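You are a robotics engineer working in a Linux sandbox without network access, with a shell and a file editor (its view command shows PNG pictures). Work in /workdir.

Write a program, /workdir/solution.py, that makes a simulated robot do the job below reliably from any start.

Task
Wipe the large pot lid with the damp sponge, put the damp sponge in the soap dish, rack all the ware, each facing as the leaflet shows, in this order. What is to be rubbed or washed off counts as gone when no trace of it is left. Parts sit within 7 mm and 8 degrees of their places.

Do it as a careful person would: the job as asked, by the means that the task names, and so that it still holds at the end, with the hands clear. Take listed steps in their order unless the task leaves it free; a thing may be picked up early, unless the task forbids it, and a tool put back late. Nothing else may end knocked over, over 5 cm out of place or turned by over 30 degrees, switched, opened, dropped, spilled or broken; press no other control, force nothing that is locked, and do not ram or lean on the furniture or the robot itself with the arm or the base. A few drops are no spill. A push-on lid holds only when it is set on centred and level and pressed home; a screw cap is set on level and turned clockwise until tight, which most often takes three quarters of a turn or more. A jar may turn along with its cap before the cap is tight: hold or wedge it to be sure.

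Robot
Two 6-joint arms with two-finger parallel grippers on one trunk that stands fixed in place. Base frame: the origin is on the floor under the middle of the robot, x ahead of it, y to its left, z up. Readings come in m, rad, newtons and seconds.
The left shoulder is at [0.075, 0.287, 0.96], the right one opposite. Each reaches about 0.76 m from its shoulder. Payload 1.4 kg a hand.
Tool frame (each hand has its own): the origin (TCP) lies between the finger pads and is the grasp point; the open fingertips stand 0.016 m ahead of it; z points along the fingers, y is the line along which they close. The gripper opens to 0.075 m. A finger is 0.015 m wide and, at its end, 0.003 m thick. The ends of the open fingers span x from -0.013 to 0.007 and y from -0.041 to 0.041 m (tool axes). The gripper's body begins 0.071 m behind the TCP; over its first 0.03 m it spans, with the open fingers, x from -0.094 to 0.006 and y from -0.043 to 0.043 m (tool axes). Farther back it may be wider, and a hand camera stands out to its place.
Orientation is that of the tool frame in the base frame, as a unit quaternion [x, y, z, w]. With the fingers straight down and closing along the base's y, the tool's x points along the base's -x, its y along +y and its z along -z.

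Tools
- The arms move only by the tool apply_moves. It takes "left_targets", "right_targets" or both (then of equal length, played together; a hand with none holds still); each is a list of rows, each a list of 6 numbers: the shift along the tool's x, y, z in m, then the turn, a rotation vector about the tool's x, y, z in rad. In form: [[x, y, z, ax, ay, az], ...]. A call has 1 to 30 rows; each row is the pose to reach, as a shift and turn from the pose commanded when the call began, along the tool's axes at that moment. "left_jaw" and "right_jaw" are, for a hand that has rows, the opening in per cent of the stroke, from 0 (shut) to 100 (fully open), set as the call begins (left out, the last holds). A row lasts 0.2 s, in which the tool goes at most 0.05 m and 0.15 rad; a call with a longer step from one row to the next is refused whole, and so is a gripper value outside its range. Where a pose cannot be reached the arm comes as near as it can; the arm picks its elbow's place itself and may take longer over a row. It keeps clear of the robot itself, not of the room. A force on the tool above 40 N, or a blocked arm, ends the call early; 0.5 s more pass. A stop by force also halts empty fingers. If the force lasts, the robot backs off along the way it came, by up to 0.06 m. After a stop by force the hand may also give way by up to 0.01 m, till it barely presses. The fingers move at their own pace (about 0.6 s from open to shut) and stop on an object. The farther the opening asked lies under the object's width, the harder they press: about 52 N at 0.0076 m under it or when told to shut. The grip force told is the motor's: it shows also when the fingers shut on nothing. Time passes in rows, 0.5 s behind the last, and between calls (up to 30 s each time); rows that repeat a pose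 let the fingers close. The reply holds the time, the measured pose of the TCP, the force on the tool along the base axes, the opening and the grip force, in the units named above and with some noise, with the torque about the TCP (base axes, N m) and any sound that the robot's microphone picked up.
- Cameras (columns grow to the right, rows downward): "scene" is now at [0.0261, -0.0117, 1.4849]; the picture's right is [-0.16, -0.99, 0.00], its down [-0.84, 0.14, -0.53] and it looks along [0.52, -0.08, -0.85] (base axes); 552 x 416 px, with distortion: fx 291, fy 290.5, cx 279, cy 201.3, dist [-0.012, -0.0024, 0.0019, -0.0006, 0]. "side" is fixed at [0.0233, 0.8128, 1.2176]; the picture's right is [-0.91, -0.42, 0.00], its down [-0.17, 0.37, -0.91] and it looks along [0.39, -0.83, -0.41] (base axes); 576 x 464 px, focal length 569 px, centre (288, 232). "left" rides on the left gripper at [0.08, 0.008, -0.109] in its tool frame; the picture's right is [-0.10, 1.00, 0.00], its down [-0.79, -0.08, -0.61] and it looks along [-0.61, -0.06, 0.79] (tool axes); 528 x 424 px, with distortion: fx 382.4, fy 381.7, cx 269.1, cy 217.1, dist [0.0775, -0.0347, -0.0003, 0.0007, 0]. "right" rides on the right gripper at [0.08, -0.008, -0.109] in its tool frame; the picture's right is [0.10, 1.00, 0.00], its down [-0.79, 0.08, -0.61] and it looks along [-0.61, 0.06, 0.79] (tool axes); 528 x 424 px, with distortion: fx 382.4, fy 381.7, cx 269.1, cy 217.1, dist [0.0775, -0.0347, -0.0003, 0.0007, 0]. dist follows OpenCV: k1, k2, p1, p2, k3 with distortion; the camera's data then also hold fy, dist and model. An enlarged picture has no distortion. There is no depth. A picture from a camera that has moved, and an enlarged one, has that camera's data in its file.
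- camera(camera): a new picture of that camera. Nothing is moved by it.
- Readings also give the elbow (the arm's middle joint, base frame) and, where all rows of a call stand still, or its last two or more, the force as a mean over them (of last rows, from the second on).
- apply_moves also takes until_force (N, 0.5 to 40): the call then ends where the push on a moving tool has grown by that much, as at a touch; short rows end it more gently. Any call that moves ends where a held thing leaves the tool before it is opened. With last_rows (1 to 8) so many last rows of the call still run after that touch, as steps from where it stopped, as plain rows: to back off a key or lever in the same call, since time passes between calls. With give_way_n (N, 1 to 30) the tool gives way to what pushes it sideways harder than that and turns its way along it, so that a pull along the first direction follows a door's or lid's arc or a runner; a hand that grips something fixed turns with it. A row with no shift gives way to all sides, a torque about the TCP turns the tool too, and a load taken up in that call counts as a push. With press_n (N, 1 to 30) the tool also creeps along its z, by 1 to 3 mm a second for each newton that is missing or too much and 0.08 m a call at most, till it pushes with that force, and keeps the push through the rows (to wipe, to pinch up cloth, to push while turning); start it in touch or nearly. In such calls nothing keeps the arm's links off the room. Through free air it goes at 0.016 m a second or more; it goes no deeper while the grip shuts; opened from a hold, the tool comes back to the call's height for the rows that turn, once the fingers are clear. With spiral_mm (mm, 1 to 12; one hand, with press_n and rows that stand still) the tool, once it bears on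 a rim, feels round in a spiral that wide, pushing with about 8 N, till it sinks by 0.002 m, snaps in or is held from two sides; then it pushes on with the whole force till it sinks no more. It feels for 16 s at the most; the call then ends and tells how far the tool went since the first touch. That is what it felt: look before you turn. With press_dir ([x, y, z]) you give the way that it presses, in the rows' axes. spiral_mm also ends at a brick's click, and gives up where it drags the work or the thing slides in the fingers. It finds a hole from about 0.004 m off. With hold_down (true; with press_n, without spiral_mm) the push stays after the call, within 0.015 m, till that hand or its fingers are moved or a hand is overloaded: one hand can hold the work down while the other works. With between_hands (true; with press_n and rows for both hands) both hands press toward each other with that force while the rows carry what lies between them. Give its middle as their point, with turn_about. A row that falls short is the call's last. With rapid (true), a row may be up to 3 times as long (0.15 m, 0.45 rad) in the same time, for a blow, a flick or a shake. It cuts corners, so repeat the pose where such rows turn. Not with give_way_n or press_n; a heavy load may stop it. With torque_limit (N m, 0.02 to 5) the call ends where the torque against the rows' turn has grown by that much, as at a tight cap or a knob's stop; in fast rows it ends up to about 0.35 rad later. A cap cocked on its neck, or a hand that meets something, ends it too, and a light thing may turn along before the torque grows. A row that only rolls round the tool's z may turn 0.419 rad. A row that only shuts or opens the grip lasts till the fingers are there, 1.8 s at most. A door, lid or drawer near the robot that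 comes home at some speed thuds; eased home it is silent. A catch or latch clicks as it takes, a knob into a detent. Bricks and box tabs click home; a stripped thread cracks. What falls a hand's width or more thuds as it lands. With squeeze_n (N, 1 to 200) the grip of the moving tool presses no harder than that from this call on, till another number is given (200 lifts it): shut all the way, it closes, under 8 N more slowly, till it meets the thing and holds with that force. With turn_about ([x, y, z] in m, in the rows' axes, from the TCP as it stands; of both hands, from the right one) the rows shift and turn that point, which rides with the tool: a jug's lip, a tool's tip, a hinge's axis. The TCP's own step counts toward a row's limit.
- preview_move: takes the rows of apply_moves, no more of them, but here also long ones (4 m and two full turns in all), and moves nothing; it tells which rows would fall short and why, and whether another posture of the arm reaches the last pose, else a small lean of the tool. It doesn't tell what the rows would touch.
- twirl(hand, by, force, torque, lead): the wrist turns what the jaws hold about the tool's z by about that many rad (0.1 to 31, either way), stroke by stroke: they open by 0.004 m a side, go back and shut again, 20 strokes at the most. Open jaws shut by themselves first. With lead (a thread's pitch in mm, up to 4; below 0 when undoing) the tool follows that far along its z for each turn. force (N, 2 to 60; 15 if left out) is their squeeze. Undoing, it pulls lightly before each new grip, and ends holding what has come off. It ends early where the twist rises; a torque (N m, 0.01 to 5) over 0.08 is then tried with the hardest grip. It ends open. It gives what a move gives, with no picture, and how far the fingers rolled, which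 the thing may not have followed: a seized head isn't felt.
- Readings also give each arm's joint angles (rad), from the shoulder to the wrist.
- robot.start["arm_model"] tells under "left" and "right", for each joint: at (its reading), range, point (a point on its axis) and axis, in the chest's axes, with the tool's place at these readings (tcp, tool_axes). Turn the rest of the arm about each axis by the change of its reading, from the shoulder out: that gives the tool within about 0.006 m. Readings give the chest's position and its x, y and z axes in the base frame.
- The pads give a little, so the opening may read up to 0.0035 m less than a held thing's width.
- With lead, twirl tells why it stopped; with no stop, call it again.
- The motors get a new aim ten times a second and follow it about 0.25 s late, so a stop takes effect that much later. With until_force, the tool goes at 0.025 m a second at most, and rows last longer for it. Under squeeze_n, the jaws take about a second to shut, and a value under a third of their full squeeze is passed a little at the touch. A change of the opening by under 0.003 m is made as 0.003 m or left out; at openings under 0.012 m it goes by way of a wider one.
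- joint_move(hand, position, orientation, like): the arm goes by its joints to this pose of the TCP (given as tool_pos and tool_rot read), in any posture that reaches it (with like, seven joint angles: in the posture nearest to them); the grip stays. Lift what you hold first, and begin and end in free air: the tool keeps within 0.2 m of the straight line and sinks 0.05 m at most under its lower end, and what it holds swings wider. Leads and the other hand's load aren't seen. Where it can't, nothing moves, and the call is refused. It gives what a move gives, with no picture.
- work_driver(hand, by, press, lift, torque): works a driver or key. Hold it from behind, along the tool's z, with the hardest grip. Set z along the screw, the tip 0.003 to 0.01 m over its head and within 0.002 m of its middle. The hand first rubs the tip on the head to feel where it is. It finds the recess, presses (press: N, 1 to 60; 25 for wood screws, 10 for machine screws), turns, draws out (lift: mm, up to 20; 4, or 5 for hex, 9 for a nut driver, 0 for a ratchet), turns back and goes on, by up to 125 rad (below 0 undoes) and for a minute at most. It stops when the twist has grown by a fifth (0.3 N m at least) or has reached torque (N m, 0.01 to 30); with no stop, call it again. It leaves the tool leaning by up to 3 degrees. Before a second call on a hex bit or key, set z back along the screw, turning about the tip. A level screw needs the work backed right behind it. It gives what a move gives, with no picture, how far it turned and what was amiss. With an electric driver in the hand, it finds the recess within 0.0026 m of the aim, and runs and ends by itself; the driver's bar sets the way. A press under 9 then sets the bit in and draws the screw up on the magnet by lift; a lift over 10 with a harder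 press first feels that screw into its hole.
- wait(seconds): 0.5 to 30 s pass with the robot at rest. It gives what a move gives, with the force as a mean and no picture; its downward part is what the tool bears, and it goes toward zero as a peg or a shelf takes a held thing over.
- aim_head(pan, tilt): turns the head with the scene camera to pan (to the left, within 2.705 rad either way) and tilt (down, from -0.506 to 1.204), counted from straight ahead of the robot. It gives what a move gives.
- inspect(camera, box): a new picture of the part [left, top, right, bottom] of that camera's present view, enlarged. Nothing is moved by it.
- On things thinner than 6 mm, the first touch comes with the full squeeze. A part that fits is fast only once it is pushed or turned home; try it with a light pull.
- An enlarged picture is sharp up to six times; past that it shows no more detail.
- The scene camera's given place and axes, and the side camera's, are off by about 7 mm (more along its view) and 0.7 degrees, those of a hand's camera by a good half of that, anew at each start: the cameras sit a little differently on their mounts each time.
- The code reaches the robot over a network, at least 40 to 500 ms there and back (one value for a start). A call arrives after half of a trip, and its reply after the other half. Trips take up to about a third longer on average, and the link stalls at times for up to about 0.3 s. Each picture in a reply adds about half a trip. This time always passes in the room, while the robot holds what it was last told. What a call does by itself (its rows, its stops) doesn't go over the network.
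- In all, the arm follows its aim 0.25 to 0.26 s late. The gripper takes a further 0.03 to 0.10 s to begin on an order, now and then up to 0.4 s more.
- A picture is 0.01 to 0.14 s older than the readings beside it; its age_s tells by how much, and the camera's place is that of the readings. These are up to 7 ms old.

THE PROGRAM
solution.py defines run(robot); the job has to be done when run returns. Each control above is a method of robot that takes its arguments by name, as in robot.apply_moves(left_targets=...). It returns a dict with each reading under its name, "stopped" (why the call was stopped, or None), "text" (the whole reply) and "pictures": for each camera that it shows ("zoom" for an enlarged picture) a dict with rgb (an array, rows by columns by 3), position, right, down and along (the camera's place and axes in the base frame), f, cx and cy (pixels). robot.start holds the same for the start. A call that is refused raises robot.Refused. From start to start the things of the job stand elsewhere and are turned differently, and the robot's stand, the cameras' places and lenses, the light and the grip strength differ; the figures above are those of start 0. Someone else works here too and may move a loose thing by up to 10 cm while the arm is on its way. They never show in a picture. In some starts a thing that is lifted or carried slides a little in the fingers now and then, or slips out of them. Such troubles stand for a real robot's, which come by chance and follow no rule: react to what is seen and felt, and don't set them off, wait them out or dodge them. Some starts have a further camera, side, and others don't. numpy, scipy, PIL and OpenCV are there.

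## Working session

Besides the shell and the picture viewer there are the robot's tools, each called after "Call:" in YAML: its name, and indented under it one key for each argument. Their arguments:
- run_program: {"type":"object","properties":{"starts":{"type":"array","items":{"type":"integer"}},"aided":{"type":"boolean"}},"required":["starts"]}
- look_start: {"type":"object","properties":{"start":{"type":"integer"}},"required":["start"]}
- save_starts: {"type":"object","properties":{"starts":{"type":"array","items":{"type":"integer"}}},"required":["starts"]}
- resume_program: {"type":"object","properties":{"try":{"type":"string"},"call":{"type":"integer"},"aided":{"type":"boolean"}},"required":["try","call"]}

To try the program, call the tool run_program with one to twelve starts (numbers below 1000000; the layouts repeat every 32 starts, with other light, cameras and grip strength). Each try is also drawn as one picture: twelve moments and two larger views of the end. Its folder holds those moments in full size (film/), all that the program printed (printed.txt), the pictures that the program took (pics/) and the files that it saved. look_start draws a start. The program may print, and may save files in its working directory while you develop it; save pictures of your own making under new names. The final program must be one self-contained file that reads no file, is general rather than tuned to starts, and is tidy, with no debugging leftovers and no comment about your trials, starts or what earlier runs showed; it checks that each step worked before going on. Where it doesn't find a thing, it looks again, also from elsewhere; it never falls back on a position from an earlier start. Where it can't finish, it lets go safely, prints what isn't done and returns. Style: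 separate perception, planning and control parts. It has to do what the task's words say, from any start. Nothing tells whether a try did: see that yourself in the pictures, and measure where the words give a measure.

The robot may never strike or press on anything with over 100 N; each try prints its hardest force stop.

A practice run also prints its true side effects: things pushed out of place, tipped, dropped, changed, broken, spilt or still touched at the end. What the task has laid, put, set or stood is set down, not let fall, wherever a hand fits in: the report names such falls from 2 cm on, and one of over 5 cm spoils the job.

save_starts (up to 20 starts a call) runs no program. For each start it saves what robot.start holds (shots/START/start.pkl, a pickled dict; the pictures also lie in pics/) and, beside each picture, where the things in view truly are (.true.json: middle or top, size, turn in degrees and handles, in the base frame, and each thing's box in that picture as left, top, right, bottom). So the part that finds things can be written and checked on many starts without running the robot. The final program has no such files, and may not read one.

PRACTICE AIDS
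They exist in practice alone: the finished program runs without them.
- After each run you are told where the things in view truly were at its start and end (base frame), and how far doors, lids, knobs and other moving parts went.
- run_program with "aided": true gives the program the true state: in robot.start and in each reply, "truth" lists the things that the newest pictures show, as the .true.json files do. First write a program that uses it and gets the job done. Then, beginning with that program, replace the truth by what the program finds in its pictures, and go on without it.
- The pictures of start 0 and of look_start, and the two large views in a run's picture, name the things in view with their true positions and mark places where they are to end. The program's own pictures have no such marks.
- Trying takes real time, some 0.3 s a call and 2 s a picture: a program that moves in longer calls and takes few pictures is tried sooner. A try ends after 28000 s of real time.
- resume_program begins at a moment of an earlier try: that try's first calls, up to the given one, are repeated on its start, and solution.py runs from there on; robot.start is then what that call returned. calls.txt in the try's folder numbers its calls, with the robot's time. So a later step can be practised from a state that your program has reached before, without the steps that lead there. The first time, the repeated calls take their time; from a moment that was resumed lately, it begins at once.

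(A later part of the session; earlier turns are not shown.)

```bash
cd /workdir && cat src/20_camera.py src/30_things.py
```

```text
# ======================================================================================
# Perception: pictures and edge fitting
# ======================================================================================

def lens_matrix(focal, centre):
    return np.array([[focal[0], 0.0, centre[0]], [0.0, focal[1], centre[1]], [0.0, 0.0, 1.0]])


class View:
    """An undistorted picture, with the pose of its camera (x right, y down, z ahead)."""

    def __init__(self, picture):
        self.focal = np.array([picture["f"], picture.get("fy", picture["f"])], float)
        self.centre = np.array([picture["cx"], picture["cy"]], float) - 0.5
        self.rgb = np.ascontiguousarray(picture["rgb"])
        self.height, self.width = self.rgb.shape[:2]
        seen = np.full((self.height, self.width), 255, np.uint8)
        if "dist" in picture:
            lens = lens_matrix(self.focal, self.centre)
            self.rgb, seen = (cv2.undistort(im, lens, np.array(picture["dist"], float)) for im in (self.rgb, seen))
        self.hidden = cv2.dilate((seen < 255).astype(np.uint8), np.ones((7, 7), np.uint8))
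        axes = Rotation.from_matrix(np.array([picture["right"], picture["down"], picture["along"]]).T)
        self.told = pose(axes.as_matrix(), picture["position"])
        self.at = self.told
        self.smooth = cv2.GaussianBlur(self.rgb.astype(np.float32), (0, 0), 0.7)

    def seen_from(self, frame):
        """The same picture with its camera's pose given in another frame."""
        view = copy(self)
        view.at = inverse(frame) @ self.at
        return view

    def project(self, points, at=None):
        """Pixels and depths of points, seen from the camera pose `at`."""
        at = self.at if at is None else at
        local = (np.asarray(points) - at[:3, 3]) @ at[:3, :3]
        return local[..., :2] / np.maximum(local[..., 2:], 1e-3) * self.focal + self.centre, local[..., 2]

    def on_level(self, pixels, z):
        """Where the rays of these pixels meet the level z."""
        flat = (np.asarray(pixels, float) - self.centre) / self.focal
        rays = np.concatenate([flat, np.ones_like(flat[..., :1])], -1) @ self.at[:3, :3].T
        return self.at[:3, 3] + rays * (z - self.at[2, 3]) / rays[..., 2:]

    def mask(self, parts, at=None):
        """The pixels that convex parts cover."""
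        out = np.zeros((self.height, self.width), np.uint8)
        for part in parts:
            pixels, depth = self.project(part, at)
            if (depth > 0.02).sum() > 2:
                hull = cv2.convexHull(np.clip(pixels[depth > 0.02], -2e4, 2e4).astype(np.float32))
                cv2.fillConvexPoly(out, np.round(hull * 16).astype(np.int32), 1, cv2.LINE_8, 4)
        return out

    def hide(self, parts, at=None, margin=4):
        self.hidden |= cv2.dilate(self.mask(parts, at), np.ones((2 * margin + 1,) * 2, np.uint8))

    def without(self, parts, margin=4):
        """The same picture with these parts masked out."""
        view = copy(self)
        view.hidden = self.hidden.copy()
        vars(view).pop("grain", None)
        view.hide(parts, margin=margin)
        return view

    def shows(self, parts):
        """The share of these parts' corners that lie in the open picture."""
        pixels = self.project(np.vstack(parts))[0]
        return (self.inside(pixels) & ~self.looked_up(self.hidden, pixels)).mean()

    def inside(self, pixels, border=6):
        return ((pixels > border) & (pixels < [self.width - 1 - border, self.height - 1 - border])).all(-1)

    @staticmethod
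    def sample(image, pixels):
        pixels = np.atleast_2d(pixels).astype(np.float32)
        grid = pixels if pixels.ndim == 3 else pixels[None]
        values = cv2.remap(image, grid[..., 0], grid[..., 1], cv2.INTER_LINEAR, borderMode=cv2.BORDER_REPLICATE)
        return values if pixels.ndim == 3 else values[0]

    @cached_property
    def grain(self):
        """The direction of the edge at each pixel, as (cos, sin) of twice its angle; short where it is faint."""
        tone = np.log(self.smooth + 15)
        dx, dy = cv2.Sobel(tone, -1, 1, 0, scale=0.125), cv2.Sobel(tone, -1, 0, 1, scale=0.125)
        xx, xy, yy = (dx * dx).sum(2), (dx * dy).sum(2), (dy * dy).sum(2)
        grain = np.dstack([xx - yy, 2 * xy]) / (xx + yy + 0.02 ** 2)[..., None]
        return cv2.GaussianBlur(grain, (0, 0), 1.0) * (self.hidden == 0)[..., None]

    def looked_up(self, mask, pixels):
        index = np.clip(np.round(pixels).astype(int), 0, [self.width - 1, self.height - 1])
        return mask[index[..., 1], index[..., 0]] > 0


def zoom_boxes(view, points, zoom):
    """Boxes, each enlarged `zoom` times, that together cover the outline of these points."""
    size = np.array([view.width, view.height])
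    span = (size / zoom).astype(int)
    pixels = np.clip(view.project(points)[0], 0, size)
    low, high = pixels.min(0), pixels.max(0)
    counts = np.ceil((high - low - 8) / (span - 8)).astype(int).clip(1)
    covered, boxes = view.mask([points]), []
    for cell in np.ndindex(*counts):
        middle = (low + high) / 2 + (cell - (counts - 1) / 2) * (span - 8)
        left, top = np.clip(middle - span / 2, 0, size - span).astype(int).tolist()
        box = [left, top, left + int(span[0]), top + int(span[1])]
        if covered[box[1]:box[3], box[0]:box[2]].mean() > 0.03:
            boxes.append(box)
    return boxes


def overhead_view(views, points, grain=0.001):
    """Pictures from one place joined into one that looks straight down and shows these points."""
    place = views[0].at[:3, 3]
    focal = place[2] / grain
    flat = focal * (place[:2] - points[:, :2])[:, ::-1] / (place[2] - points[:, 2:])
    centre, size = -flat.min(0), np.ptp(flat, axis=0).astype(int)
    axes = np.array([-Y, -X, -Z])
    rgb, seen = np.zeros((size[1], size[0], 3), np.uint8), np.zeros((size[1], size[0]), np.uint8)
    for view in views:
        warp = lens_matrix((focal, focal), centre) @ axes @ view.at[:3, :3] @ np.linalg.inv(lens_matrix(view.focal, view.centre))
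        here = cv2.warpPerspective(np.pad(np.ones_like(view.hidden)[2:-2, 2:-2], 2), warp, size.tolist(), flags=cv2.INTER_NEAREST) > 0
        rgb[here], seen[here] = cv2.warpPerspective(view.rgb, warp, size.tolist())[here], 1
    joined = View(dict(rgb=rgb, f=focal, cx=centre[0] + 0.5, cy=centre[1] + 0.5, position=place,
                       right=axes[0], down=axes[1], along=axes[2]))
    joined.hidden = cv2.dilate(1 - seen, np.ones((7, 7), np.uint8))
    return joined


def along_loops(view, loops, at, step):
    """Points every few pixels along closed lines, and the normals of their pixels."""
    starts = np.vstack([np.zeros((0, 3))] + loops)
    ends = np.vstack([np.zeros((0, 3))] + [np.roll(loop, -1, axis=0) for loop in loops])
    along = view.project(ends, at)[0] - view.project(starts, at)[0]
    lengths = np.clip(norm(along), 1e-6, 900.0)
    way = np.arange(step / 2, lengths.sum(), step)
    edge = np.searchsorted(np.cumsum(lengths), way).clip(0, len(lengths) - 1)
    share = 1 - (np.cumsum(lengths)[edge] - way) / lengths[edge]
    points = starts[edge] + (ends - starts)[edge] * share[:, None]
    normals = along[edge, ::-1] * [1, -1] / np.maximum(norm(along[edge]), 1e-6)[:, None]
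    pixels, depth = view.project(points, at)
    keep = view.inside(pixels) & (depth > 0.02)
    return points[keep], normals[keep]


def outline(view, parts, at, step=3.0):
    """Points on the joint outline of convex parts, and the outward normals of their pixels."""
    loops = []
    for part in parts:
        pixels, depth = view.project(part, at)
        if depth.min() > 0.02:
            loops.append(part[cv2.convexHull(pixels.astype(np.float32), returnPoints=False)[:, 0]])
    points, normals = along_loops(view, loops, at, step)
    pixels, covered = view.project(points, at)[0], view.mask(parts, at)
    keep = ~view.looked_up(covered, pixels + 1.5 * normals) & ~view.looked_up(covered, pixels + 2.5 * normals)
    return points[keep], normals[keep]


def strongest_edges(view, image, pixels, normals, reach, least):
    """Offsets (pixels) along the normals to the nearest strong edge, and which were found.

    In a grey image only steps from bright to dark count; in a colour image any step does.
    """
    steps = np.arange(-reach - 1, reach + 1.01, 0.5)
    profiles = view.sample(image, pixels[:, None] + steps[:, None] * normals[:, None])
    slope = profiles[:, :-2] - profiles[:, 2:]
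    slope, steps = norm(slope) if slope.ndim == 3 else slope, steps[1:-1]
    peak = np.zeros_like(slope)
    peak[:, 1:-1] = slope[:, 1:-1] * ((slope[:, 1:-1] >= slope[:, :-2]) & (slope[:, 1:-1] > slope[:, 2:]))
    k = np.clip((np.sqrt(np.maximum(peak, 0)) * np.exp(-0.5 * (steps / reach) ** 2)).argmax(1), 1, len(steps) - 2)
    rows = np.arange(len(k))
    a, b, c = slope[rows, k - 1], slope[rows, k], slope[rows, k + 1]
    return steps[k] + 0.5 * np.clip(0.5 * (a - c) / np.minimum(a - 2 * b + c, -1e-6), -1, 1), peak[rows, k] > least


def normal_slopes(view, points, normals, at):
    """How fast each pixel moves along its normal as its point moves (pixels per m)."""
    local = (points - at[:3, 3]) @ at[:3, :3]
    flat = normals * view.focal
    return np.c_[flat, -(flat * local[:, :2]).sum(1) / local[:, 2]] / local[:, 2:] @ at[:3, :3].T


@dataclass
class Fit:
    """A fitted pose, its information matrix, and how many of the looked-for edge points agree."""
    at: np.ndarray
    information: np.ndarray
    share: float
    count: int


def edge_matches(view, edges, at, reach):
    """How many edge points a model has in a picture; of those that find an edge: the points, their normals and its pixels."""
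    image, points, normals = edges(view, at)
    if not len(points):
        return 0, points, normals, normals
    pixels = view.project(points, at)[0]
    offsets, found = strongest_edges(view, image, pixels, normals, reach, 5.0)
    return len(points), points[found], normals[found], (pixels + offsets[:, None] * normals)[found]


def fit_pose(views, edges, start, expected, spread, reaches, of_camera=False):
    """The pose of a model at which its edges fall on those of pictures; or that of one camera to the model.

    edges(view, at) gives the image to search, the model's edge points and their normals.
    spread tells how far the pose may well lie from `expected` (three shifts, three turns).
    A model may look half a pixel fatter or thinner than it is, so its size tells little about its distance.
    """
    prior, fitted = np.diag(np.repeat(spread, 6 // len(spread)) ** -2.0), start

    def camera(view):
        return fitted if of_camera else inverse(fitted) @ view.at

    def linearised(view, _, points, normals, aims):
        slopes = normal_slopes(view, points, normals, camera(view))
        rows = (np.c_[-slopes, np.cross(slopes, points - fitted[:3, 3])] if of_camera
                else np.c_[slopes @ fitted[:3, :3].T, np.cross(points, slopes) @ fitted[:3, :3].T])
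        misses = ((aims - view.project(points, camera(view))[0]) * normals).sum(1)
        weights = 0.3 / (1 + (misses / (0.3 * reach)) ** 2)
        fatness = 0.0 if of_camera else weights @ rows / (weights.sum() + 0.5 ** -2)
        return rows, weights[:, None] * (rows - fatness), misses

    for reach in reaches:
        matches = [(view, *edge_matches(view, edges, camera(view), reach)) for view in views]
        sought = sum(match[1] for match in matches)
        if sought < 20:
            return Fit(start, np.zeros((6, 6)), 0.0, 0)
        for _ in range(3):
            rows, weighted, misses = (np.concatenate(column) for column in zip(*(linearised(*match) for match in matches)))
            information = weighted.T @ rows
            fitted = nudged(fitted, np.linalg.solve(information + prior, weighted.T @ misses - prior @ gap(fitted, expected)))
    agree = int((np.abs(misses) < 0.5 * reaches[-1]).sum())
    return Fit(fitted, information, agree / sought, agree)


def drainer_edges(view, at):
    points, normals = outline(view, DRAINER_WHITE, at)
    outside = view.project(points, at)[0] + 2.5 * normals
    keep = view.looked_up(view.mask(DRAINER_DARK, at), outside) & ~view.looked_up(view.hidden, outside)
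    return view.smooth.min(2), points[keep], normals[keep]


def drainer_guesses(view, at, reach, rolls, count):
    """Camera poses near `at` (drainer frame) from which the white parts best match the picture."""
    def band(image):
        return cv2.GaussianBlur(image, (0, 0), 1.2) - cv2.GaussianBlur(image, (0, 0), 7.0)

    image = band(np.log(view.smooth.min(2) + 20)) * (view.hidden == 0)
    image = cv2.copyMakeBorder(image, reach, reach, reach, reach, cv2.BORDER_CONSTANT, value=0)
    guesses = []
    for roll in rolls:
        rolled = at @ spin(Z, roll)
        scores = cv2.matchTemplate(image, band(view.mask(DRAINER_WHITE, rolled).astype(np.float32)), cv2.TM_CCORR)
        rows, columns = np.nonzero(scores == cv2.dilate(scores, np.ones((9, 9))))
        for i in np.argsort(-scores[rows, columns])[:3]:
            turn = 0.9 * np.array([rows[i] - reach, reach - columns[i], 0.0]) / view.focal[0]
            guesses.append((scores[rows[i], columns[i]], rolled @ pose(matrix(turn))))
    return [at for _, at in sorted(guesses, key=lambda g: -g[0])[:count]]


def sight_drainer(view, expected, search):
    """The pose of a hand's camera in the drainer's frame, or None; `search` also tries far from `expected`."""
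    def best_from(starts):
        fits = [fit_pose([view], drainer_edges, at, expected, (0.015, 0.06), (6, 4, 3, 2, 2), True) for at in starts]
        best = max(fits, key=lambda fit: fit.share)
        return best if best.share > 0.78 and best.count > 150 else None

    return best_from([expected] + (drainer_guesses(view, expected, 55, np.linspace(-0.1, 0.1, 7), 9) if search else []))


def sight_fingers(views, opening, expected):
    """The pose of a hand's camera in its tool frame, from the dark fingertips in several pictures."""
    darkness = 255 - np.max([view.smooth.max(2) for view in views], axis=0)

    def edges(view, at):
        points, normals = outline(view, fingertip_parts(opening), at, 2.0)
        keep = points[:, 2] > -0.0155
        return darkness, points[keep], normals[keep]

    starts = [nudged(expected, np.r_[step, 0, 0, 0]) for step in corners(*[(-0.004, 0.004)] * 3)]
    fits = [fit_pose(views[:1], edges, at, expected, (0.005, 0.008), (12, 8, 5, 3, 2, 2), True) for at in starts]
    best = max(fits, key=lambda fit: fit.share)
    return best if best.share > 0.7 else None


def sight_drainer_from_above(view, expected):
    """The drainer's pose on the table, where it may have slid."""
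    def fitted(at):
        return fit_pose([view], drainer_edges, at, at, (0.02, 0.02, 1e-5, 1e-5, 1e-5, 0.1), (6, 4, 3, 2, 2))

    fits = [fitted(expected)]
    if fits[0].share < 0.8:
        steps, guesses = np.arange(-0.1, 0.1, 0.0025), expected @ spin(Z, degrees(-16, 16, 1))
        scores = np.array([edge_scores([view], drainer_edges, at, corners(steps, steps, (0.0,))) for at in guesses])
< truncated lines 295-308 >
... * (1 - teal)
    u, v = np.meshgrid(*[np.arange(-half, half + 1) * cell] * 2, indexing="ij")
    matches = []
    for yaw in degrees(0, 356, 4):
        x, y = u * np.cos(yaw) + v * np.sin(yaw), v * np.cos(yaw) - u * np.sin(yaw)
        tray = (abs(x) < TRAY_X) & (abs(y) < TRAY_Y - 0.007)
        around = (abs(x) < TRAY_X + 0.02) & (abs(y) < TRAY_Y + 0.02) & ~tray
        seats = (abs(x) < 0.135) & (abs(y - SLOT_Y) < 0.07)
        scores = (cv2.matchTemplate(dark, (tray * np.where(y < 0.04, 1.0, 0.2) - around).astype(np.float32), cv2.TM_CCORR)
                  + cv2.matchTemplate(teal, 4 * seats.astype(np.float32), cv2.TM_CCORR))
        i, j = np.unravel_index(scores.argmax(), scores.shape)
        matches.append((scores[i, j], shift(xs[i + half], ys[j + half], level - 0.03) @ spin(Z, yaw)))
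    fits = []
    for _, guess in sorted(matches, key=lambda m: -m[0])[:4]:
        expected = inverse(guess) @ view.told
        fits += [fit_pose([view], drainer_edges, at, expected, (0.03, 0.02), (3, 3, 2, 2, 2), True)
                 for at in drainer_guesses(view, expected, 12, (-0.03, 0.0, 0.03), 2)]
    best = max(fits, key=lambda fit: fit.share)
    return view.told @ inverse(best.at) if best.share > 0.7 else None


# ======================================================================================
# Perception: the things
# ======================================================================================

def inner_edges(view, kind, at, step):
    """The edges that show within a thing's outline; on a plate those of its wall, where that faces the camera."""
    points, normals = along_loops(view, kind.lines, at, step)
    camera = at[:3, 3]
    if kind is PLATE:
        wall = Z - points * [1.0, 1.0, 0.0] * 1.05 / norm(points[:, :2])[:, None]
        seen = np.sign(camera[2] - FLANGE_Z) * ((camera - points) * wall).sum(1) > 0.15 * norm(camera - points)
    else:
        seen = (camera[2] > points[:, 2]) == (points[:, 2] > 0)
    return points[seen], normals[seen]


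def thing_edges(kind, on_table=True, step=3.0):
    """The edge model of a kind of thing, for fit_pose.  On the table a plate's foot merges with its shadow."""
    def edges(view, at):
        found = [outline(view, kind.parts[:1] if kind is PLATE and on_table else kind.parts, at, step), inner_edges(view, kind, at, step)]
        if kind.tint == "black" and at[2, 3] > 0:
            found.append(outline(view, kind.parts[-1:], at, step / 2))
        points, normals = (np.vstack(column) for column in zip(*found))
        keep = ~view.looked_up(view.hidden, view.project(points, at)[0])
        return view.smooth, points[keep], normals[keep]
    return edges


def edge_scores(views, edges, at, shifts=np.zeros((1, 3))):
    """How well a model's edges match pictures (0 to 1) when its pose `at` is shifted by each of `shifts`."""
    sums, count = np.zeros(len(shifts)), 0
    for view in views:
        _, points, normals = edges(view, inverse(at) @ view.at)
        if len(points) >= 20:
            pick = np.linspace(0, len(points) - 1, min(len(points), 90)).astype(int)
            (nx, ny), points = normals[pick].T, carried(at, points[pick])
            grain = np.vstack([view.sample(view.grain, view.project(points + shifts[k:k + 5000, None])[0])
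                               for k in range(0, len(shifts), 5000)])
            sums, count = sums + grain[..., 0] @ (nx * nx - ny * ny) + grain[..., 1] @ (2 * nx * ny), count + len(pick)
    return sums / max(count, 1)


def tints(view):
    """Masks of the colours that things have, judged against the colour of the table."""
    tone = np.log(cv2.GaussianBlur(view.smooth, (0, 0), 1.5) + 5)
    warm = (tone[..., 0] - tone[..., 2] > 0.2) & (tone[..., 0] > np.percentile(tone[..., 0], 50))
    red, green, blue = (tone - np.median(tone[warm], axis=0)).transpose(2, 0, 1)
    masks = {"any": np.ones_like(warm), "black": np.maximum(red + 0.4, blue) < -0.6,
             "steel": (blue - red > 0.17) & (green - red < 0.35) & (green - red > -0.03),
             "green": (green - red > 0.4) & (green - blue > 0.0), "teal": (blue - red > 0.9) & (green - red > 0.55)}
    return masks | {"pink or green": masks["green"] | (red - green > 0.08) & (blue - green > 0.12)}


def sightings(view, kind, spots, tint=None):
    """The best matches (score, pose) of a kind of thing lying at one of these spots."""
    if tint is not None:
        pixels = view.project(spots + kind.height * Z)[0]
        spots = spots[view.looked_up(tint, pixels) & view.inside(pixels)]
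    cells, cell_of = np.unique(np.floor(spots / 0.06), axis=0, return_inverse=True)
    matches, edges = [], thing_edges(kind)
    for cell in range(len(cells)):
        here = spots[cell_of == cell]
        for yaw in [0.0] if kind.round else degrees(-90, 84, 6):
            scores = edge_scores([view], edges, pose(None, here.mean(0)) @ spin(Z, yaw), here - here.mean(0))
            matches.append((scores.max(), pose(None, here[scores.argmax()]) @ spin(Z, yaw)))
    found = []
    for score, at in sorted(matches, key=lambda match: -match[0]):
        if score > 0.2 and len(found) < 2 * kind.count + 2 and all(norm(at[:3, 3] - old[:3, 3]) > 0.015 for _, old in found):
            at = fit_pose([view], edges, at, at, (0.01, 0.01, 1e-4, 1e-3, 1e-3, 0.1), (3, 2, 2)).at
            found.append((edge_scores([view], edges, at)[0], at))
    return found


def best_fit(views, edges, expected, guesses, shifts, spread, least=0.35):
    """The pose of a model near one of the guesses, shifted by one of the shifts; or None.  The expected pose is favoured."""
    off = np.hypot(0.05 * norm(gap(guesses, expected)[:, None, 3:]), norm(shifts))
    scores = np.array([edge_scores(views, edges, at, shifts) for at in guesses]) + 0.22 * np.exp(-0.5 * (off / 0.008) ** 2)
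    guess, step = np.unravel_index(scores.argmax(), scores.shape)
    at = fit_pose(views, edges, pose(None, shifts[step]) @ guesses[guess], guesses[guess], spread, (4, 3, 2, 2)).at
    score = edge_scores(views, edges, at)[0]
    TRACE("fit", views, edges, expected, at, score)
    return at if score > least else None


def sight_lying(view, thing, reach):
    """A lying thing's pose from a close picture, if it is within `reach` of where it was; else None."""
    steps, rises = np.linspace(-2 * reach, 2 * reach, 41), np.arange(-0.008, 0.0081, 0.001 if thing.kind is PLATE else 0.004)
    guesses = thing.at @ spin(Z, np.zeros(1) if thing.kind.round else degrees(-12, 12, 3))
    spread = (0.005, 0.005, 0.004, 0.012, 0.012, 0.001 if thing.kind.round else 0.3)
    if thing.astray:
        guesses = (guesses[::2, None] @ pose(matrix(corners(degrees(-6, 6, 6), degrees(-6, 6, 6), (0.0,))))).reshape(-1, 4, 4)
        rises, spread, reach = np.arange(-0.012, 0.0121, 0.003), (0.008, 0.06), 1.6 * reach
    at = best_fit([view], thing_edges(thing.kind), thing.at, guesses, corners(steps, steps, rises), spread)
    return at if at is not None and norm(at[:2, 3] - thing.at[:2, 3]) < reach else None


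def plate_in_fingers(in_hand, opening, share=1.0):
    """A held plate's pose with its tilt made good: the wider the fingers stand, the less it has lined up with them."""
    tilt = np.radians(1.5 + share * 6000 * max(opening - 0.0023, 0.0)) + np.arcsin(in_hand[2, 2])
    return PINCH @ spin(X, -np.sign(in_hand[1, 2]) * tilt) @ inverse(PINCH) @ in_hand


def sight_held(views, kind, in_hand, opening):
    """The pose of a held thing in the tool frame, or None.  The views' poses are given in that frame; the hand's own is first."""
    edges, steps, pinch, give = thing_edges(kind, False), np.arange(-0.014, 0.0141, 0.001), shift(0.0, 0.0, 0.006), 1.0
    if kind is PLATE:
        steps, pinch, give = steps[10:-10], PINCH, 0.03
        in_hand = max(plate_in_fingers(in_hand, opening, np.linspace(0.5, 1.4, 10)),
                      key=lambda at: edge_scores(views[:1], edges, at, np.outer(steps / 4, Y)).max())
    guesses = pinch @ spin(Y, degrees(-24, 24, 3)) @ inverse(pinch) @ in_hand
    return best_fit(views, edges, in_hand, guesses, corners(steps, (0.0,), steps), (0.004, 0.001 * give, 0.004, 0.02 * give, 0.02, 0.01 * give))


def is_seated(view, seat, least=0.35):
    """Whether a picture shows a thing in this seat of the drainer."""
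    steps = np.arange(-0.008, 0.0081, 0.002)
    at = best_fit([view], thing_edges(seat.kind, False), seat.rest, seat.rest[None], corners(steps, steps, (-0.002, 0.0, 0.002)),
                  (0.004, 0.05), least)
    return (at is not None and norm(at[:3, 3] - seat.rest[:3, 3]) < 0.007
            and angle_between(at[:3, 2], seat.rest[:3, 2]) < np.radians(8))


def yellowness(view, lid, angles, glare):
    """How much yellower the middle ring of the dome is than its borders, at these angles of the lid; NaN where unseen."""
    radii = np.array([[0.026, 0.028, 0.03], [0.045, 0.048, 0.051], [0.063, 0.065, 0.067]]).ravel()
    points = carried(lid.at @ spin(Z, angles), np.c_[radii, 0 * radii, DOME_TOP - radii ** 2 / (2 * DOME_RADIUS)])
    pixels = view.project(points)[0]
    colours = view.sample(view.smooth, pixels)
    seen = view.inside(pixels) & ~view.looked_up(view.hidden, pixels) & (colours.max(-1) < glare)
    tone = np.where(seen, np.log((colours[..., 0] + 10) / (colours[..., 2] + 10)), np.nan)
    return tone.reshape(-1, 3, 3).mean(2) @ [-0.5, 1.0, -0.5]


def find_stain(view, lid):
    """The angle of the stain's middle in the lid's frame, or None if no stain stands out."""
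    angles = degrees(0, 357, 3)
    stained = np.nan_to_num(yellowness(view, lid, angles, 245)) > 0.08
    if stained.sum() < 15:
        return None
    middle = np.angle(np.exp(1j * angles[stained]).sum())
    offsets = np.angle(np.exp(1j * (angles[stained] - middle)))
    return middle + np.percentile(offsets[np.abs(offsets) < 1.9], (4, 96)).mean()


def is_clean(view, lid):
    """Whether no trace of yellow shows on the arc about the lid's x."""
    tones = yellowness(view, lid, degrees(-54, 54, 2), np.inf)
    tones = tones[np.isfinite(tones)]
    TRACE("clean", view, tones)
    return len(tones) > 12 and np.median(tones) < 0.015


def find_things(view, drainer, known):
    """The things that lie on the table around the drainer, besides those that are known."""
    spots = drainer[:3, 3] + corners(np.arange(-0.4, 0.25, 0.0025), np.arange(-0.66, 0.66, 0.0025), (0.0,))
    spots = spots[DRAINER_SOLIDS[0].moved(drainer).distance(spots) > 0.02]
    colours = tints(view)
    matches = [(score - 0.15 * (kind is PLATE), Thing(kind, at)) for kind in set(missing_from(known))
               for score, at in sightings(view, kind, spots, colours[kind.tint]) if score > 0.48]
    things = list(known)
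    for _, thing in sorted(matches, key=lambda match: -match[0]):
        if view.shows(thing.parts) > 0.55 and thing.kind in missing_from(things) and not any(overlap(thing, old) for old in things):
            things.append(thing)
    return things[len(known):]


def changes(view, before):
    """Where a picture differs from an earlier one of the same camera."""
    now, then = (np.log(cv2.GaussianBlur(v.smooth, (0, 0), 1.5) + 15) for v in (view, before))
    step = now - then - np.median((now - then)[::8, ::8], axis=(0, 1))
    return cv2.blur(((np.abs(step).max(2) > 0.15) & (view.hidden == 0)).astype(np.float32), (41, 41)) > 0.2


class Relief:
    """How high the convex parts on the table reach, from place to place."""

    CELL, CORNER = 0.002, np.array([0.0, -1.0])

    def __init__(self, parts):
        self.heights = np.zeros((1000, 700), np.float32)
        for part in sorted(parts, key=lambda part: part[:, 2].max()):
            cv2.fillConvexPoly(self.heights, cv2.convexHull(self.cells(part)), float(part[:, 2].max()))
        self.heights = cv2.dilate(self.heights, np.ones((3, 3)))

    def cells(self, points):
        return np.round((points[..., :2] - self.CORNER) / self.CELL).astype(np.int32)

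    def bearing(self, spot, underside):
        """The frame in which a thing with this underside (points, by the origin) would come to rest over a spot."""
        columns, rows = self.cells(spot + underside).T
        slopes = corners(np.arange(-0.6, 0.61, 0.04), np.arange(-0.6, 0.61, 0.04), (1.0,))
        rises = (self.heights[rows, columns] - slopes @ underside.T).max(1)
        best = np.argmin(rises + 0.001 * norm(slopes))
        return pose(matrix(np.cross(slopes[best], Z)), spot + rises[best] * Z)

    def resting_poses(self, kind, spot):
        """The poses in which a fallen thing may lie over a spot."""
        disc = np.vstack([circle(r, 0.0, 40) for r in np.arange(kind.radius * (1.0 if kind.round else 0.7), 0.0, -0.006)])
        disc[:, 2] = np.clip(norm(disc) - 0.05, 0.0, 0.0125) * (kind is PLATE)
        stances = spin(Z, np.zeros(1) if kind.round else degrees(-90, 80, 10))
        if kind in CUPS:
            stances = np.concatenate([stances, [shift(0.0, 0.0, kind.height) @ spin(Y, np.pi)], on_side(kind, degrees(0, 350, 10))])
        return self.bearing(spot, disc) @ stances


def find_stray(view, kind, changed, relief, spots):
    """The best match (score, pose) of a kind of thing that may lie in any way near one of the spots, where the picture has changed."""
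    edges, steps, middle = thing_edges(kind), np.arange(-0.016, 0.0161, 0.002), [kind.height / 2 * Z]
    shifts, matches = corners(steps, steps, (0.0,)), []
    for spot in spots[view.looked_up(cv2.dilate(changed.astype(np.uint8), np.ones((61, 61))), view.project(spots + 0.04 * Z)[0])]:
        for at in relief.resting_poses(kind, spot):
            if view.looked_up(changed, view.project(carried(at, middle))[0])[0]:
                scores = edge_scores([view], edges, at, shifts)
                matches.append((scores.max(), pose(None, shifts[scores.argmax()]) @ at))
    fitted = [fit_pose([view], edges, at, at, (0.01, 0.01, 0.002, 0.04, 0.04, 0.15), (6, 4, 3, 2, 2)).at
              for _, at in sorted(matches, key=lambda match: -match[0])[:25]]
    return max(((edge_scores([view], edges, at)[0], at) for at in fitted if view.shows(Thing(kind, at).parts) > 0.55),
               key=lambda match: match[0], default=(0.0, None))


def overlap(a, b):
    """Whether two things cannot both be there; the sponge may lie on anything."""
    reach = sum(thing.kind.radius * (1.0 if thing.kind.round else 0.55) for thing in (a, b))
    return not (a.seat or b.seat or SPONGE in (a.kind, b.kind)) and norm(a.at[:2, 3] - b.at[:2, 3]) < 0.7 * reach


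def table_front(view, drainer):
    """The x of the table's front edge, from a whole scene picture."""
    xs = drainer[0, 3] - np.arange(0.16, 0.48, 0.002)
    grid = np.stack(np.meshgrid(xs, drainer[1, 3] + np.arange(-0.5, 0.5, 0.01), [0.0], indexing="ij"), -1)[:, :, 0]
    red = np.percentile(view.sample(view.smooth, view.project(grid)[0])[..., 0], 70, axis=1)
    return xs[np.argmax(np.append(red[:-1], 0.0) < 0.7 * np.median(red[:50]))] + 0.01
```

```bash
cd /workdir && cat dev/debug.py dev/drops.py dev/full.py dev/rackonly.py dev/sm.sh m.sh; cat dev/off.py; ls -d runs/040*
```

```text
import pickle, os, sys, time, traceback, types
np.set_printoptions(precision=1, suppress=True, linewidth=200)
LOG = open('log.txt', 'a'); W = [None]; T0 = time.time(); NPIC = [0]; VERBOSE = [False]
def log(*a):
    print(' '.join(str(x) for x in a)[:400], file=LOG, flush=True)
class Spy:
    def __init__(s, robot, n=0):
        s.r, s.n, s.start, s.Refused, s.t = robot, n, robot.start, robot.Refused, 0
    def __getattr__(s, k):
        if k.startswith('__'): raise AttributeError(k)
        f = getattr(s.r, k)
        def g(**kw):
            s.n += 1
            try: r = f(**kw)
            except s.Refused as e: log('  call', s.n, k, 'REFUSED', e); raise
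            s.last = r; s.t = r.get('t', s.t)
            extra = [l[:90] for l in r['text'].split('\n') if not l.startswith(('t:', 'left_', 'right_', 'chest', 'head', 'left joints allow', 'right joints allow'))]
            if k not in ('camera', 'inspect') and (r.get('stopped') or extra): log('  call', s.n, k, 't', s.t, r.get('stopped'), extra)
            return r
        return g
def save(w, name):
    r = w.robot; w.robot = None; o = w.orderly; w.orderly = o and packed(o)
    for a in w.arms.values(): a.robot = None
    pickle.dump((r.n, w), open(name + '.pkl', 'wb')); log('SAVED', name, 'call', r.n, 't', r.t, 'wall %.0f' % (time.time() - T0))
    w.robot = r; w.orderly = o
    for a in w.arms.values(): a.robot = r
def resume(robot, path):
    n, w = pickle.load(open('/workdir/runs/' + path + '.pkl', 'rb'))
    w.robot = Spy(robot, n); W[0] = w; w.orderly = getattr(w, 'orderly', None) and unpacked(w.orderly)
    for a in w.arms.values(): a.robot = w.robot
    return w
_m = types.ModuleType('solx'); sys.modules['solx'] = _m
for _k, _v in list(globals().items()):
    if isinstance(_v, type) and _v.__module__ == __name__: _v.__module__ = 'solx'; setattr(_m, _k, _v)
def _kind(name): return next(k for k in KINDS if k.name == name)
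_kind.__module__ = 'solx'; _m._kind = _kind
Kind.__reduce__ = lambda s: (_kind, (s.name,))
Kind.__repr__ = lambda s: s.name
def picture(im, name):
    NPIC[0] += 1; cv2.imwrite('d%03d_%s.jpg' % (NPIC[0], name.replace(' ', '')), im, [1, 92]); return 'd%03d' % NPIC[0]
def drawn(view, models, colours=None):
    im = view.rgb[:, :, ::-1].copy()
    for k, (edges, at) in enumerate(models):
        at = inverse(at) @ view.at; _, p, n = edges(view, at)
        for u in view.project(p[::2], at)[0]: cv2.circle(im, (int(u[0] * 16), int(u[1] * 16)), 10, colours[k] if colours else (0, 0, 255), -1, cv2.LINE_AA, 4)
    return im
def draw(view, things, name): return picture(drawn(view, [(thing_edges(t.kind), t.at) for t in things]), name)
def packed(v): return dict(jpg=cv2.imencode('.jpg', v.rgb, [1, 95])[1], hidden=cv2.imencode('.png', v.hidden)[1], focal=v.focal, centre=v.centre, at=v.at)
def unpacked(d):
    v = View.__new__(View); v.rgb = cv2.imdecode(d['jpg'], 1); v.hidden = cv2.imdecode(d['hidden'], 0); v.focal, v.centre, v.at = d['focal'], d['centre'], d['at']
    v.height, v.width = v.hidden.shape; v.told = v.at; v.smooth = cv2.GaussianBlur(v.rgb.astype(np.float32), (0, 0), 0.7); return v
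def snap(w, p, name, size=0.13, cams=('side', 'scene')):
    ims = []
    for c in cams:
        if c == 'side' and not getattr(w, 'side', 0): continue
        if c in HANDS: ims.append(w.robot.camera(camera=c)['pictures'][c]['rgb']); continue
        v = w.scene if c == 'scene' else w.side
        u, z = v.project(np.array(p)); h = size * v.focal[0] / z
        b = [max(0, u[0] - h), max(0, u[1] - .8 * h), min(v.width, u[0] + h), min(v.height, u[1] + .8 * h)]
        ims.append(w.robot.inspect(camera=c, box=[int(x) for x in b])['pictures']['zoom']['rgb'])
    picture(np.hstack([cv2.resize(i[:, :, ::-1], (500, 400), interpolation=cv2.INTER_AREA) for i in ims]), name)
def lean_of(g): return round(float(np.degrees(angle_between(g[:3, 2], -Z))))
def TRACE(what, *a):
    w = W[0]; now = 't %.0f c%d w%.0f p%.0f' % (w.robot.t, w.robot.n, time.time() - T0, time.process_time())
    if what == 'fit':
        vs, edges, guess, at, score = a; kind = next(c.cell_contents for c in edges.__closure__ if isinstance(c.cell_contents, Kind)); why = sys._getframe(2).f_code.co_name[-4:]
        ims = [drawn(v, [(edges, guess), (edges, at)], [(255, 128, 0), (0, 0, 255)]) for v in vs]
        if why == 'ated': u = np.clip(vs[0].project(guess[:3, 3])[0].astype(int) - 150, 0, None); ims = [ims[0][u[1]:u[1] + 300, u[0]:u[0] + 300]]
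        name = picture(np.hstack([i[:416] for i in ims]), why + kind.name)
        if why != 'ated': pickle.dump(dict(views=[packed(v) for v in vs], kind=kind.name, guess=guess, at=at, score=score), open('%s_%s%s.pkl' % (name, why, kind.name.replace(' ', '')), 'wb'))
        log('   fit', why, kind.name, '%.2f' % score, gap(at, guess) * 1000, name)
    elif what == 'survey':
        v, seated = a; things = w.site.things
        log('survey', 'seated' if seated else 'NOT SEATED', len(things), 'MISSING' * (len(things) < 14), draw(v, things, 'survey'), 'drainer', (w.site.drainer[:2, 3] - w.site.middle[:2]) * 1000, '%.1f' % np.degrees(heading(w.site.drainer)), now)
        pickle.dump(dict(view=packed(v), drainer=w.site.drainer, things=[(t.kind.name, t.at, bool(t.seat)) for t in things]), open('d%03d_survey.pkl' % NPIC[0], 'wb'))
        old = getattr(w, 'was', [])
        for t in things:
            if not t.seat and not any(k is t.kind and norm(p - t.at[:3, 3]) < 0.006 for k, p in old): log('   at', t.kind.name, t.at[:3, 3] * 1000, round(np.degrees(heading(t.at))))
        w.was = [(t.kind, t.at[:3, 3].copy()) for t in things]
    elif what == 'clean': log('  clean?', len(a[1]), np.percentile(a[1], (20, 50, 80)) * 100 if len(a[1]) else '', picture(a[0].rgb[:, :, ::-1], 'clean'), now)
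    elif what == 'move': m = a[0]; log('MOVE', m.hand, m.thing.kind.name, m.thing.at[:3, 3] * 1000, 'to', m.seat.at[:3, 3] * 1000, 'merit %.2f' % m.merit, 'lean', lean_of(m.grasp), now)
    elif what == 'wipe': p = a[0]; log('WIPE', p.wiper, '%.2f' % p.merit, p.at[:3, 3] * 1000, round(np.degrees(heading(p.at))), 'lean', lean_of(p.hold), now); save(w, 'c%d' % w.robot.n)
    elif what == 'trouble': log('TROUBLE', a[0], now, '>'.join(f.name for f in traceback.extract_tb(a[0].__traceback__)[1:])); picture(np.hstack([cv2.resize(w.robot.camera(camera=c)['pictures'][c]['rgb'][:, :, ::-1], (530, 420)) for c in ('left', 'scene', 'right')]), 'trouble')
    elif what == 'seen': pass
    elif what == 'drawn': log('  drawn', a[0].force, gap(a[0].at, a[0].calibration.tool(a[0].aim)) * 1000); snap(w, a[0].at[:3, 3], what, 0.07, ('side', 'scene', a[0].hand))
    elif what == 'stray':
        v, kind, changed, score, at, found = a
        if at is None: log('  STRAY none', kind.name, now); return
        log('  STRAY', kind.name, '%.2f' % score, 'plain %.2f' % edge_scores([v], thing_edges(kind), found.at)[0] if found else '', at[:3, 3] * 1000, at[:3, 2] * 100, now)
    elif what == 'pull': log('PULL', a[0], now)
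    elif what == 'checkpoint': save(w, 'c%d' % w.robot.n)
    elif what == 'sighted':
        arm, v, fit = a; log('   sighted', *(('%.2f' % fit.share, fit.count, gap(w.site.drainer @ fit.at, v.at) * 1000) if fit else ()))
    else:
        arm, t = a[:2]; log('  ' + what, t.kind.name, 'open %.1f' % (arm.opening * 1000), 'F', arm.force, 'miss', gap(arm.at, arm.calibration.tool(arm.aim)) * 1000, ['%.1f' % (1000 * x) for x in a[2:]], now)
        if what == 'in' and a[2] > 0.008 or VERBOSE[0] and what in ('in', 'out'): snap(w, arm.at[:3, 3], what, 0.14, ('side', 'scene', arm.hand))
def begin(robot):
    w = W[0] = Job(Spy(robot)); w.side = 0
    if 'side' in robot.start['pictures']: w.side = View(robot.start['pictures']['side']); w.side.at = w.site.base @ w.side.told
    return w
def guarded(w, f):
    try: f()
    except Exception: log('CRASH'); [log(l) for l in traceback.format_exc().split('\n')]; print(traceback.format_exc()[-600:])
    if w.site.drainer is not None: snap(w, w.site.drainer[:3, 3] + [0, 0, 0.05], 'end', 0.27)
    undone = w.left_undone(); log('END', undone, 't', w.robot.t, 'wall %.0f' % (time.time() - T0)); print('undone:', undone)
def run(robot):
    w = begin(robot); w.wiped = True
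    rng = np.random.default_rng(int(abs(robot.start['left_tool_pos'][0]) * 1e5)); done = []
    travel = Arm.travel
    def dropping(arm, way, jaw=None):
        t = arm.held
        if t and not t.astray and done.count(t.kind) < 1 and (t.kind in CUPS or rng.random() < 0.5) and len(done) < 4:
            qs = subdivided(arm.hand, np.vstack([arm.aim, way[1:]]), 0.033, 0.11); k = max(1, int(len(qs) * rng.uniform(0.1, 0.8))); done.append(t.kind)
            arm.play(qs[:k]); arm.play(qs[k:k + 2], min(arm.opening + 0.03, STROKE), squeeze_n=200)
            log('DROP', t.kind.name, k, len(qs), (arm.at @ arm.in_hand)[:3, 3] * 1000); arm.held = None
            raise Trouble('dropped')
        travel(arm, way, jaw)
    Arm.travel = dropping
    guarded(w, w.do)
def run(robot):
    w = begin(robot); guarded(w, w.do)
def run(robot):
    w = begin(robot); w.wiped = True; guarded(w, w.do)
#!/bin/bash
# summary of a batch
for d in /workdir/runs/$1_*; do echo "== ${d##*/}"; grep -hE "^(TROUBLE|CRASH|END|PULL P)|NOT SEATED|MISSING" $d/log.txt | sed -E 's/ w[0-9]+ p[0-9]+//; s/ t [0-9]+ / /; s/ <lambda>>rack_one>carry>/ /; s/ drainer.*\] -?[0-9.]+//' | uniq | cut -c1-${2:-120} | head -${3:-9}; done
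#!/bin/bash
# m.sh rundir pattern cols [w h]
python3 - "$@" <<'P'
import sys,glob,cv2,numpy as np
d,pat,cols=sys.argv[1],sys.argv[2],int(sys.argv[3])
fs=sorted(set(f for p in pat.split(',') for f in glob.glob(f'/workdir/runs/{d}/{p}') if not f.endswith('pkl')))
ims=[cv2.imread(f) for f in fs]
W=int(sys.argv[4]) if len(sys.argv)>4 else ims[0].shape[1];H=int(W*ims[0].shape[0]/ims[0].shape[1])
ims=[cv2.resize(i,(W,H),interpolation=cv2.INTER_AREA) for i in ims]
for i,f in zip(ims,fs): cv2.putText(i,f.split('/')[-1][:-4],(4,14),0,0.5,(0,0,255),1,cv2.LINE_AA)
while len(ims)%cols: ims.append(ims[0]*0)
cv2.imwrite('/workdir/pics/m.png',np.vstack([np.hstack(ims[i:i+cols]) for i in range(0,len(ims),cols)]));print(len(fs))
P
from sol import *
import pickle,time,json,sys,types
import sol as _s
np.set_printoptions(precision=2,suppress=True,linewidth=200)
L=pickle.load(open('/workdir/dev/layouts.pkl','rb'));K={k.name:k for k in KINDS}
ST=pickle.load(open('/workdir/shots/0/start.pkl','rb'));FR=pickle.load(open('/workdir/dev/fronts.pkl','rb'))
Kind.__repr__=lambda s:s.name
class R: start=ST
def world(s):
    w=Job(R);t=w.site;t.drainer=L[s][0];t.front=FR[s];t.things=[Thing(K[n],at) for n,at in L[s][1]];t.seats=seats_in(t.drainer);t.middle=t.drainer[:3,3]
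    for h,a in w.arms.items(): a.q=a.aim=a.calibration.joints(PARKED[h])[0]
    return w
_m=types.ModuleType('solx');sys.modules['solx']=_m
_m.__dict__.update({k:v for k,v in _s.__dict__.items() if isinstance(v,type)});_m._kind=lambda n:K[n]
def load(p): return pickle.load(open('/workdir/runs/'+p+'.pkl','rb'))[1]
def pic(run,name):
    p=json.load(open(f'/workdir/runs/{run}/pics/{name}.json'));p['rgb']=cv2.imread(f'/workdir/runs/{run}/pics/{name}.png')[:,:,::-1];return View(p)
def dots(im,v,P,c,k=1,r=1):
    for u in v.project(P)[0]: cv2.circle(im,(int((u[0]+.5)*k*16-8),int((u[1]+.5)*k*16-8)),int(16*r),c,-1,cv2.LINE_AA,4)
def lean_of(g): return round(float(np.degrees(angle_between(g[:3,2],-Z))))
import glob,os
def names(run,cam):
    return sorted((int(os.path.basename(f).split('_')[0]),os.path.basename(f)[:-5]) for f in glob.glob(f'/workdir/runs/{run}/pics/*_{cam}.json'))
def handpic(w,run,name):
    h=name.split('_')[1];v=pic(run,name);c=w.arms[h].calibration
    q=backward(h,v.told@inverse(c.nominal_mount))[0];v.at=c.tool(q)@c.mount();v.q=q;return v
def surveys(run):
    "groups of consecutive scene zooms"
    ns=[n for n in names(run,'zoom')];gs=[]
    for k,n in ns:
        if gs and gs[-1][-1][0]==k-1: gs[-1].append((k,n))
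        else: gs.append([(k,n)])
    return [[n for _,n in g] for g in gs if len(g)>8]
def mosaic(w,run,group,area=None):
    vs=[pic(run,n) for n in group]
    for v in vs: v.at=w.scene.at@inverse(w.scene.told)@v.told
    if area is None: area=w.site.drainer[:3,3]+corners((-0.4,0.26),(-0.7,0.7),(0.0,0.09))
    return overhead_view(vs,area)
def unpacked(d):
    v = View.__new__(View); v.rgb = cv2.imdecode(d['jpg'], 1); v.hidden = cv2.imdecode(d['hidden'], 0); v.focal, v.centre, v.at = d['focal'], d['centre'], d['at']
    v.height, v.width = v.hidden.shape; v.told = v.at; v.smooth = cv2.GaussianBlur(v.rgb.astype(np.float32), (0, 0), 0.7); return v
def drawn(view, models, colours=None):
    im = view.rgb[:, :, ::-1].copy()
    for k, (edges, at) in enumerate(models):
        at = inverse(at) @ view.at; _, p, n = edges(view, at)
        for u in view.project(p[::2], at)[0]: cv2.circle(im, (int(u[0] * 16), int(u[1] * 16)), 10, colours[k] if colours else (0, 0, 255), -1, cv2.LINE_AA, 4)
    return im
def sheet(ims,cols,name='m'):
    h,w=ims[0].shape[:2];ims=[cv2.resize(i,(w,h)) for i in ims]
    while len(ims)%cols: ims.append(ims[0]*0)
    cv2.imwrite('/workdir/pics/%s.png'%name,np.vstack([np.hstack(ims[i:i+cols]) for i in range(0,len(ims),cols)]))
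runs/040_start34
runs/040_start36
runs/040_start39
runs/040_start41
runs/040_start44
runs/040_start48
runs/040_start51
runs/040_start53
```

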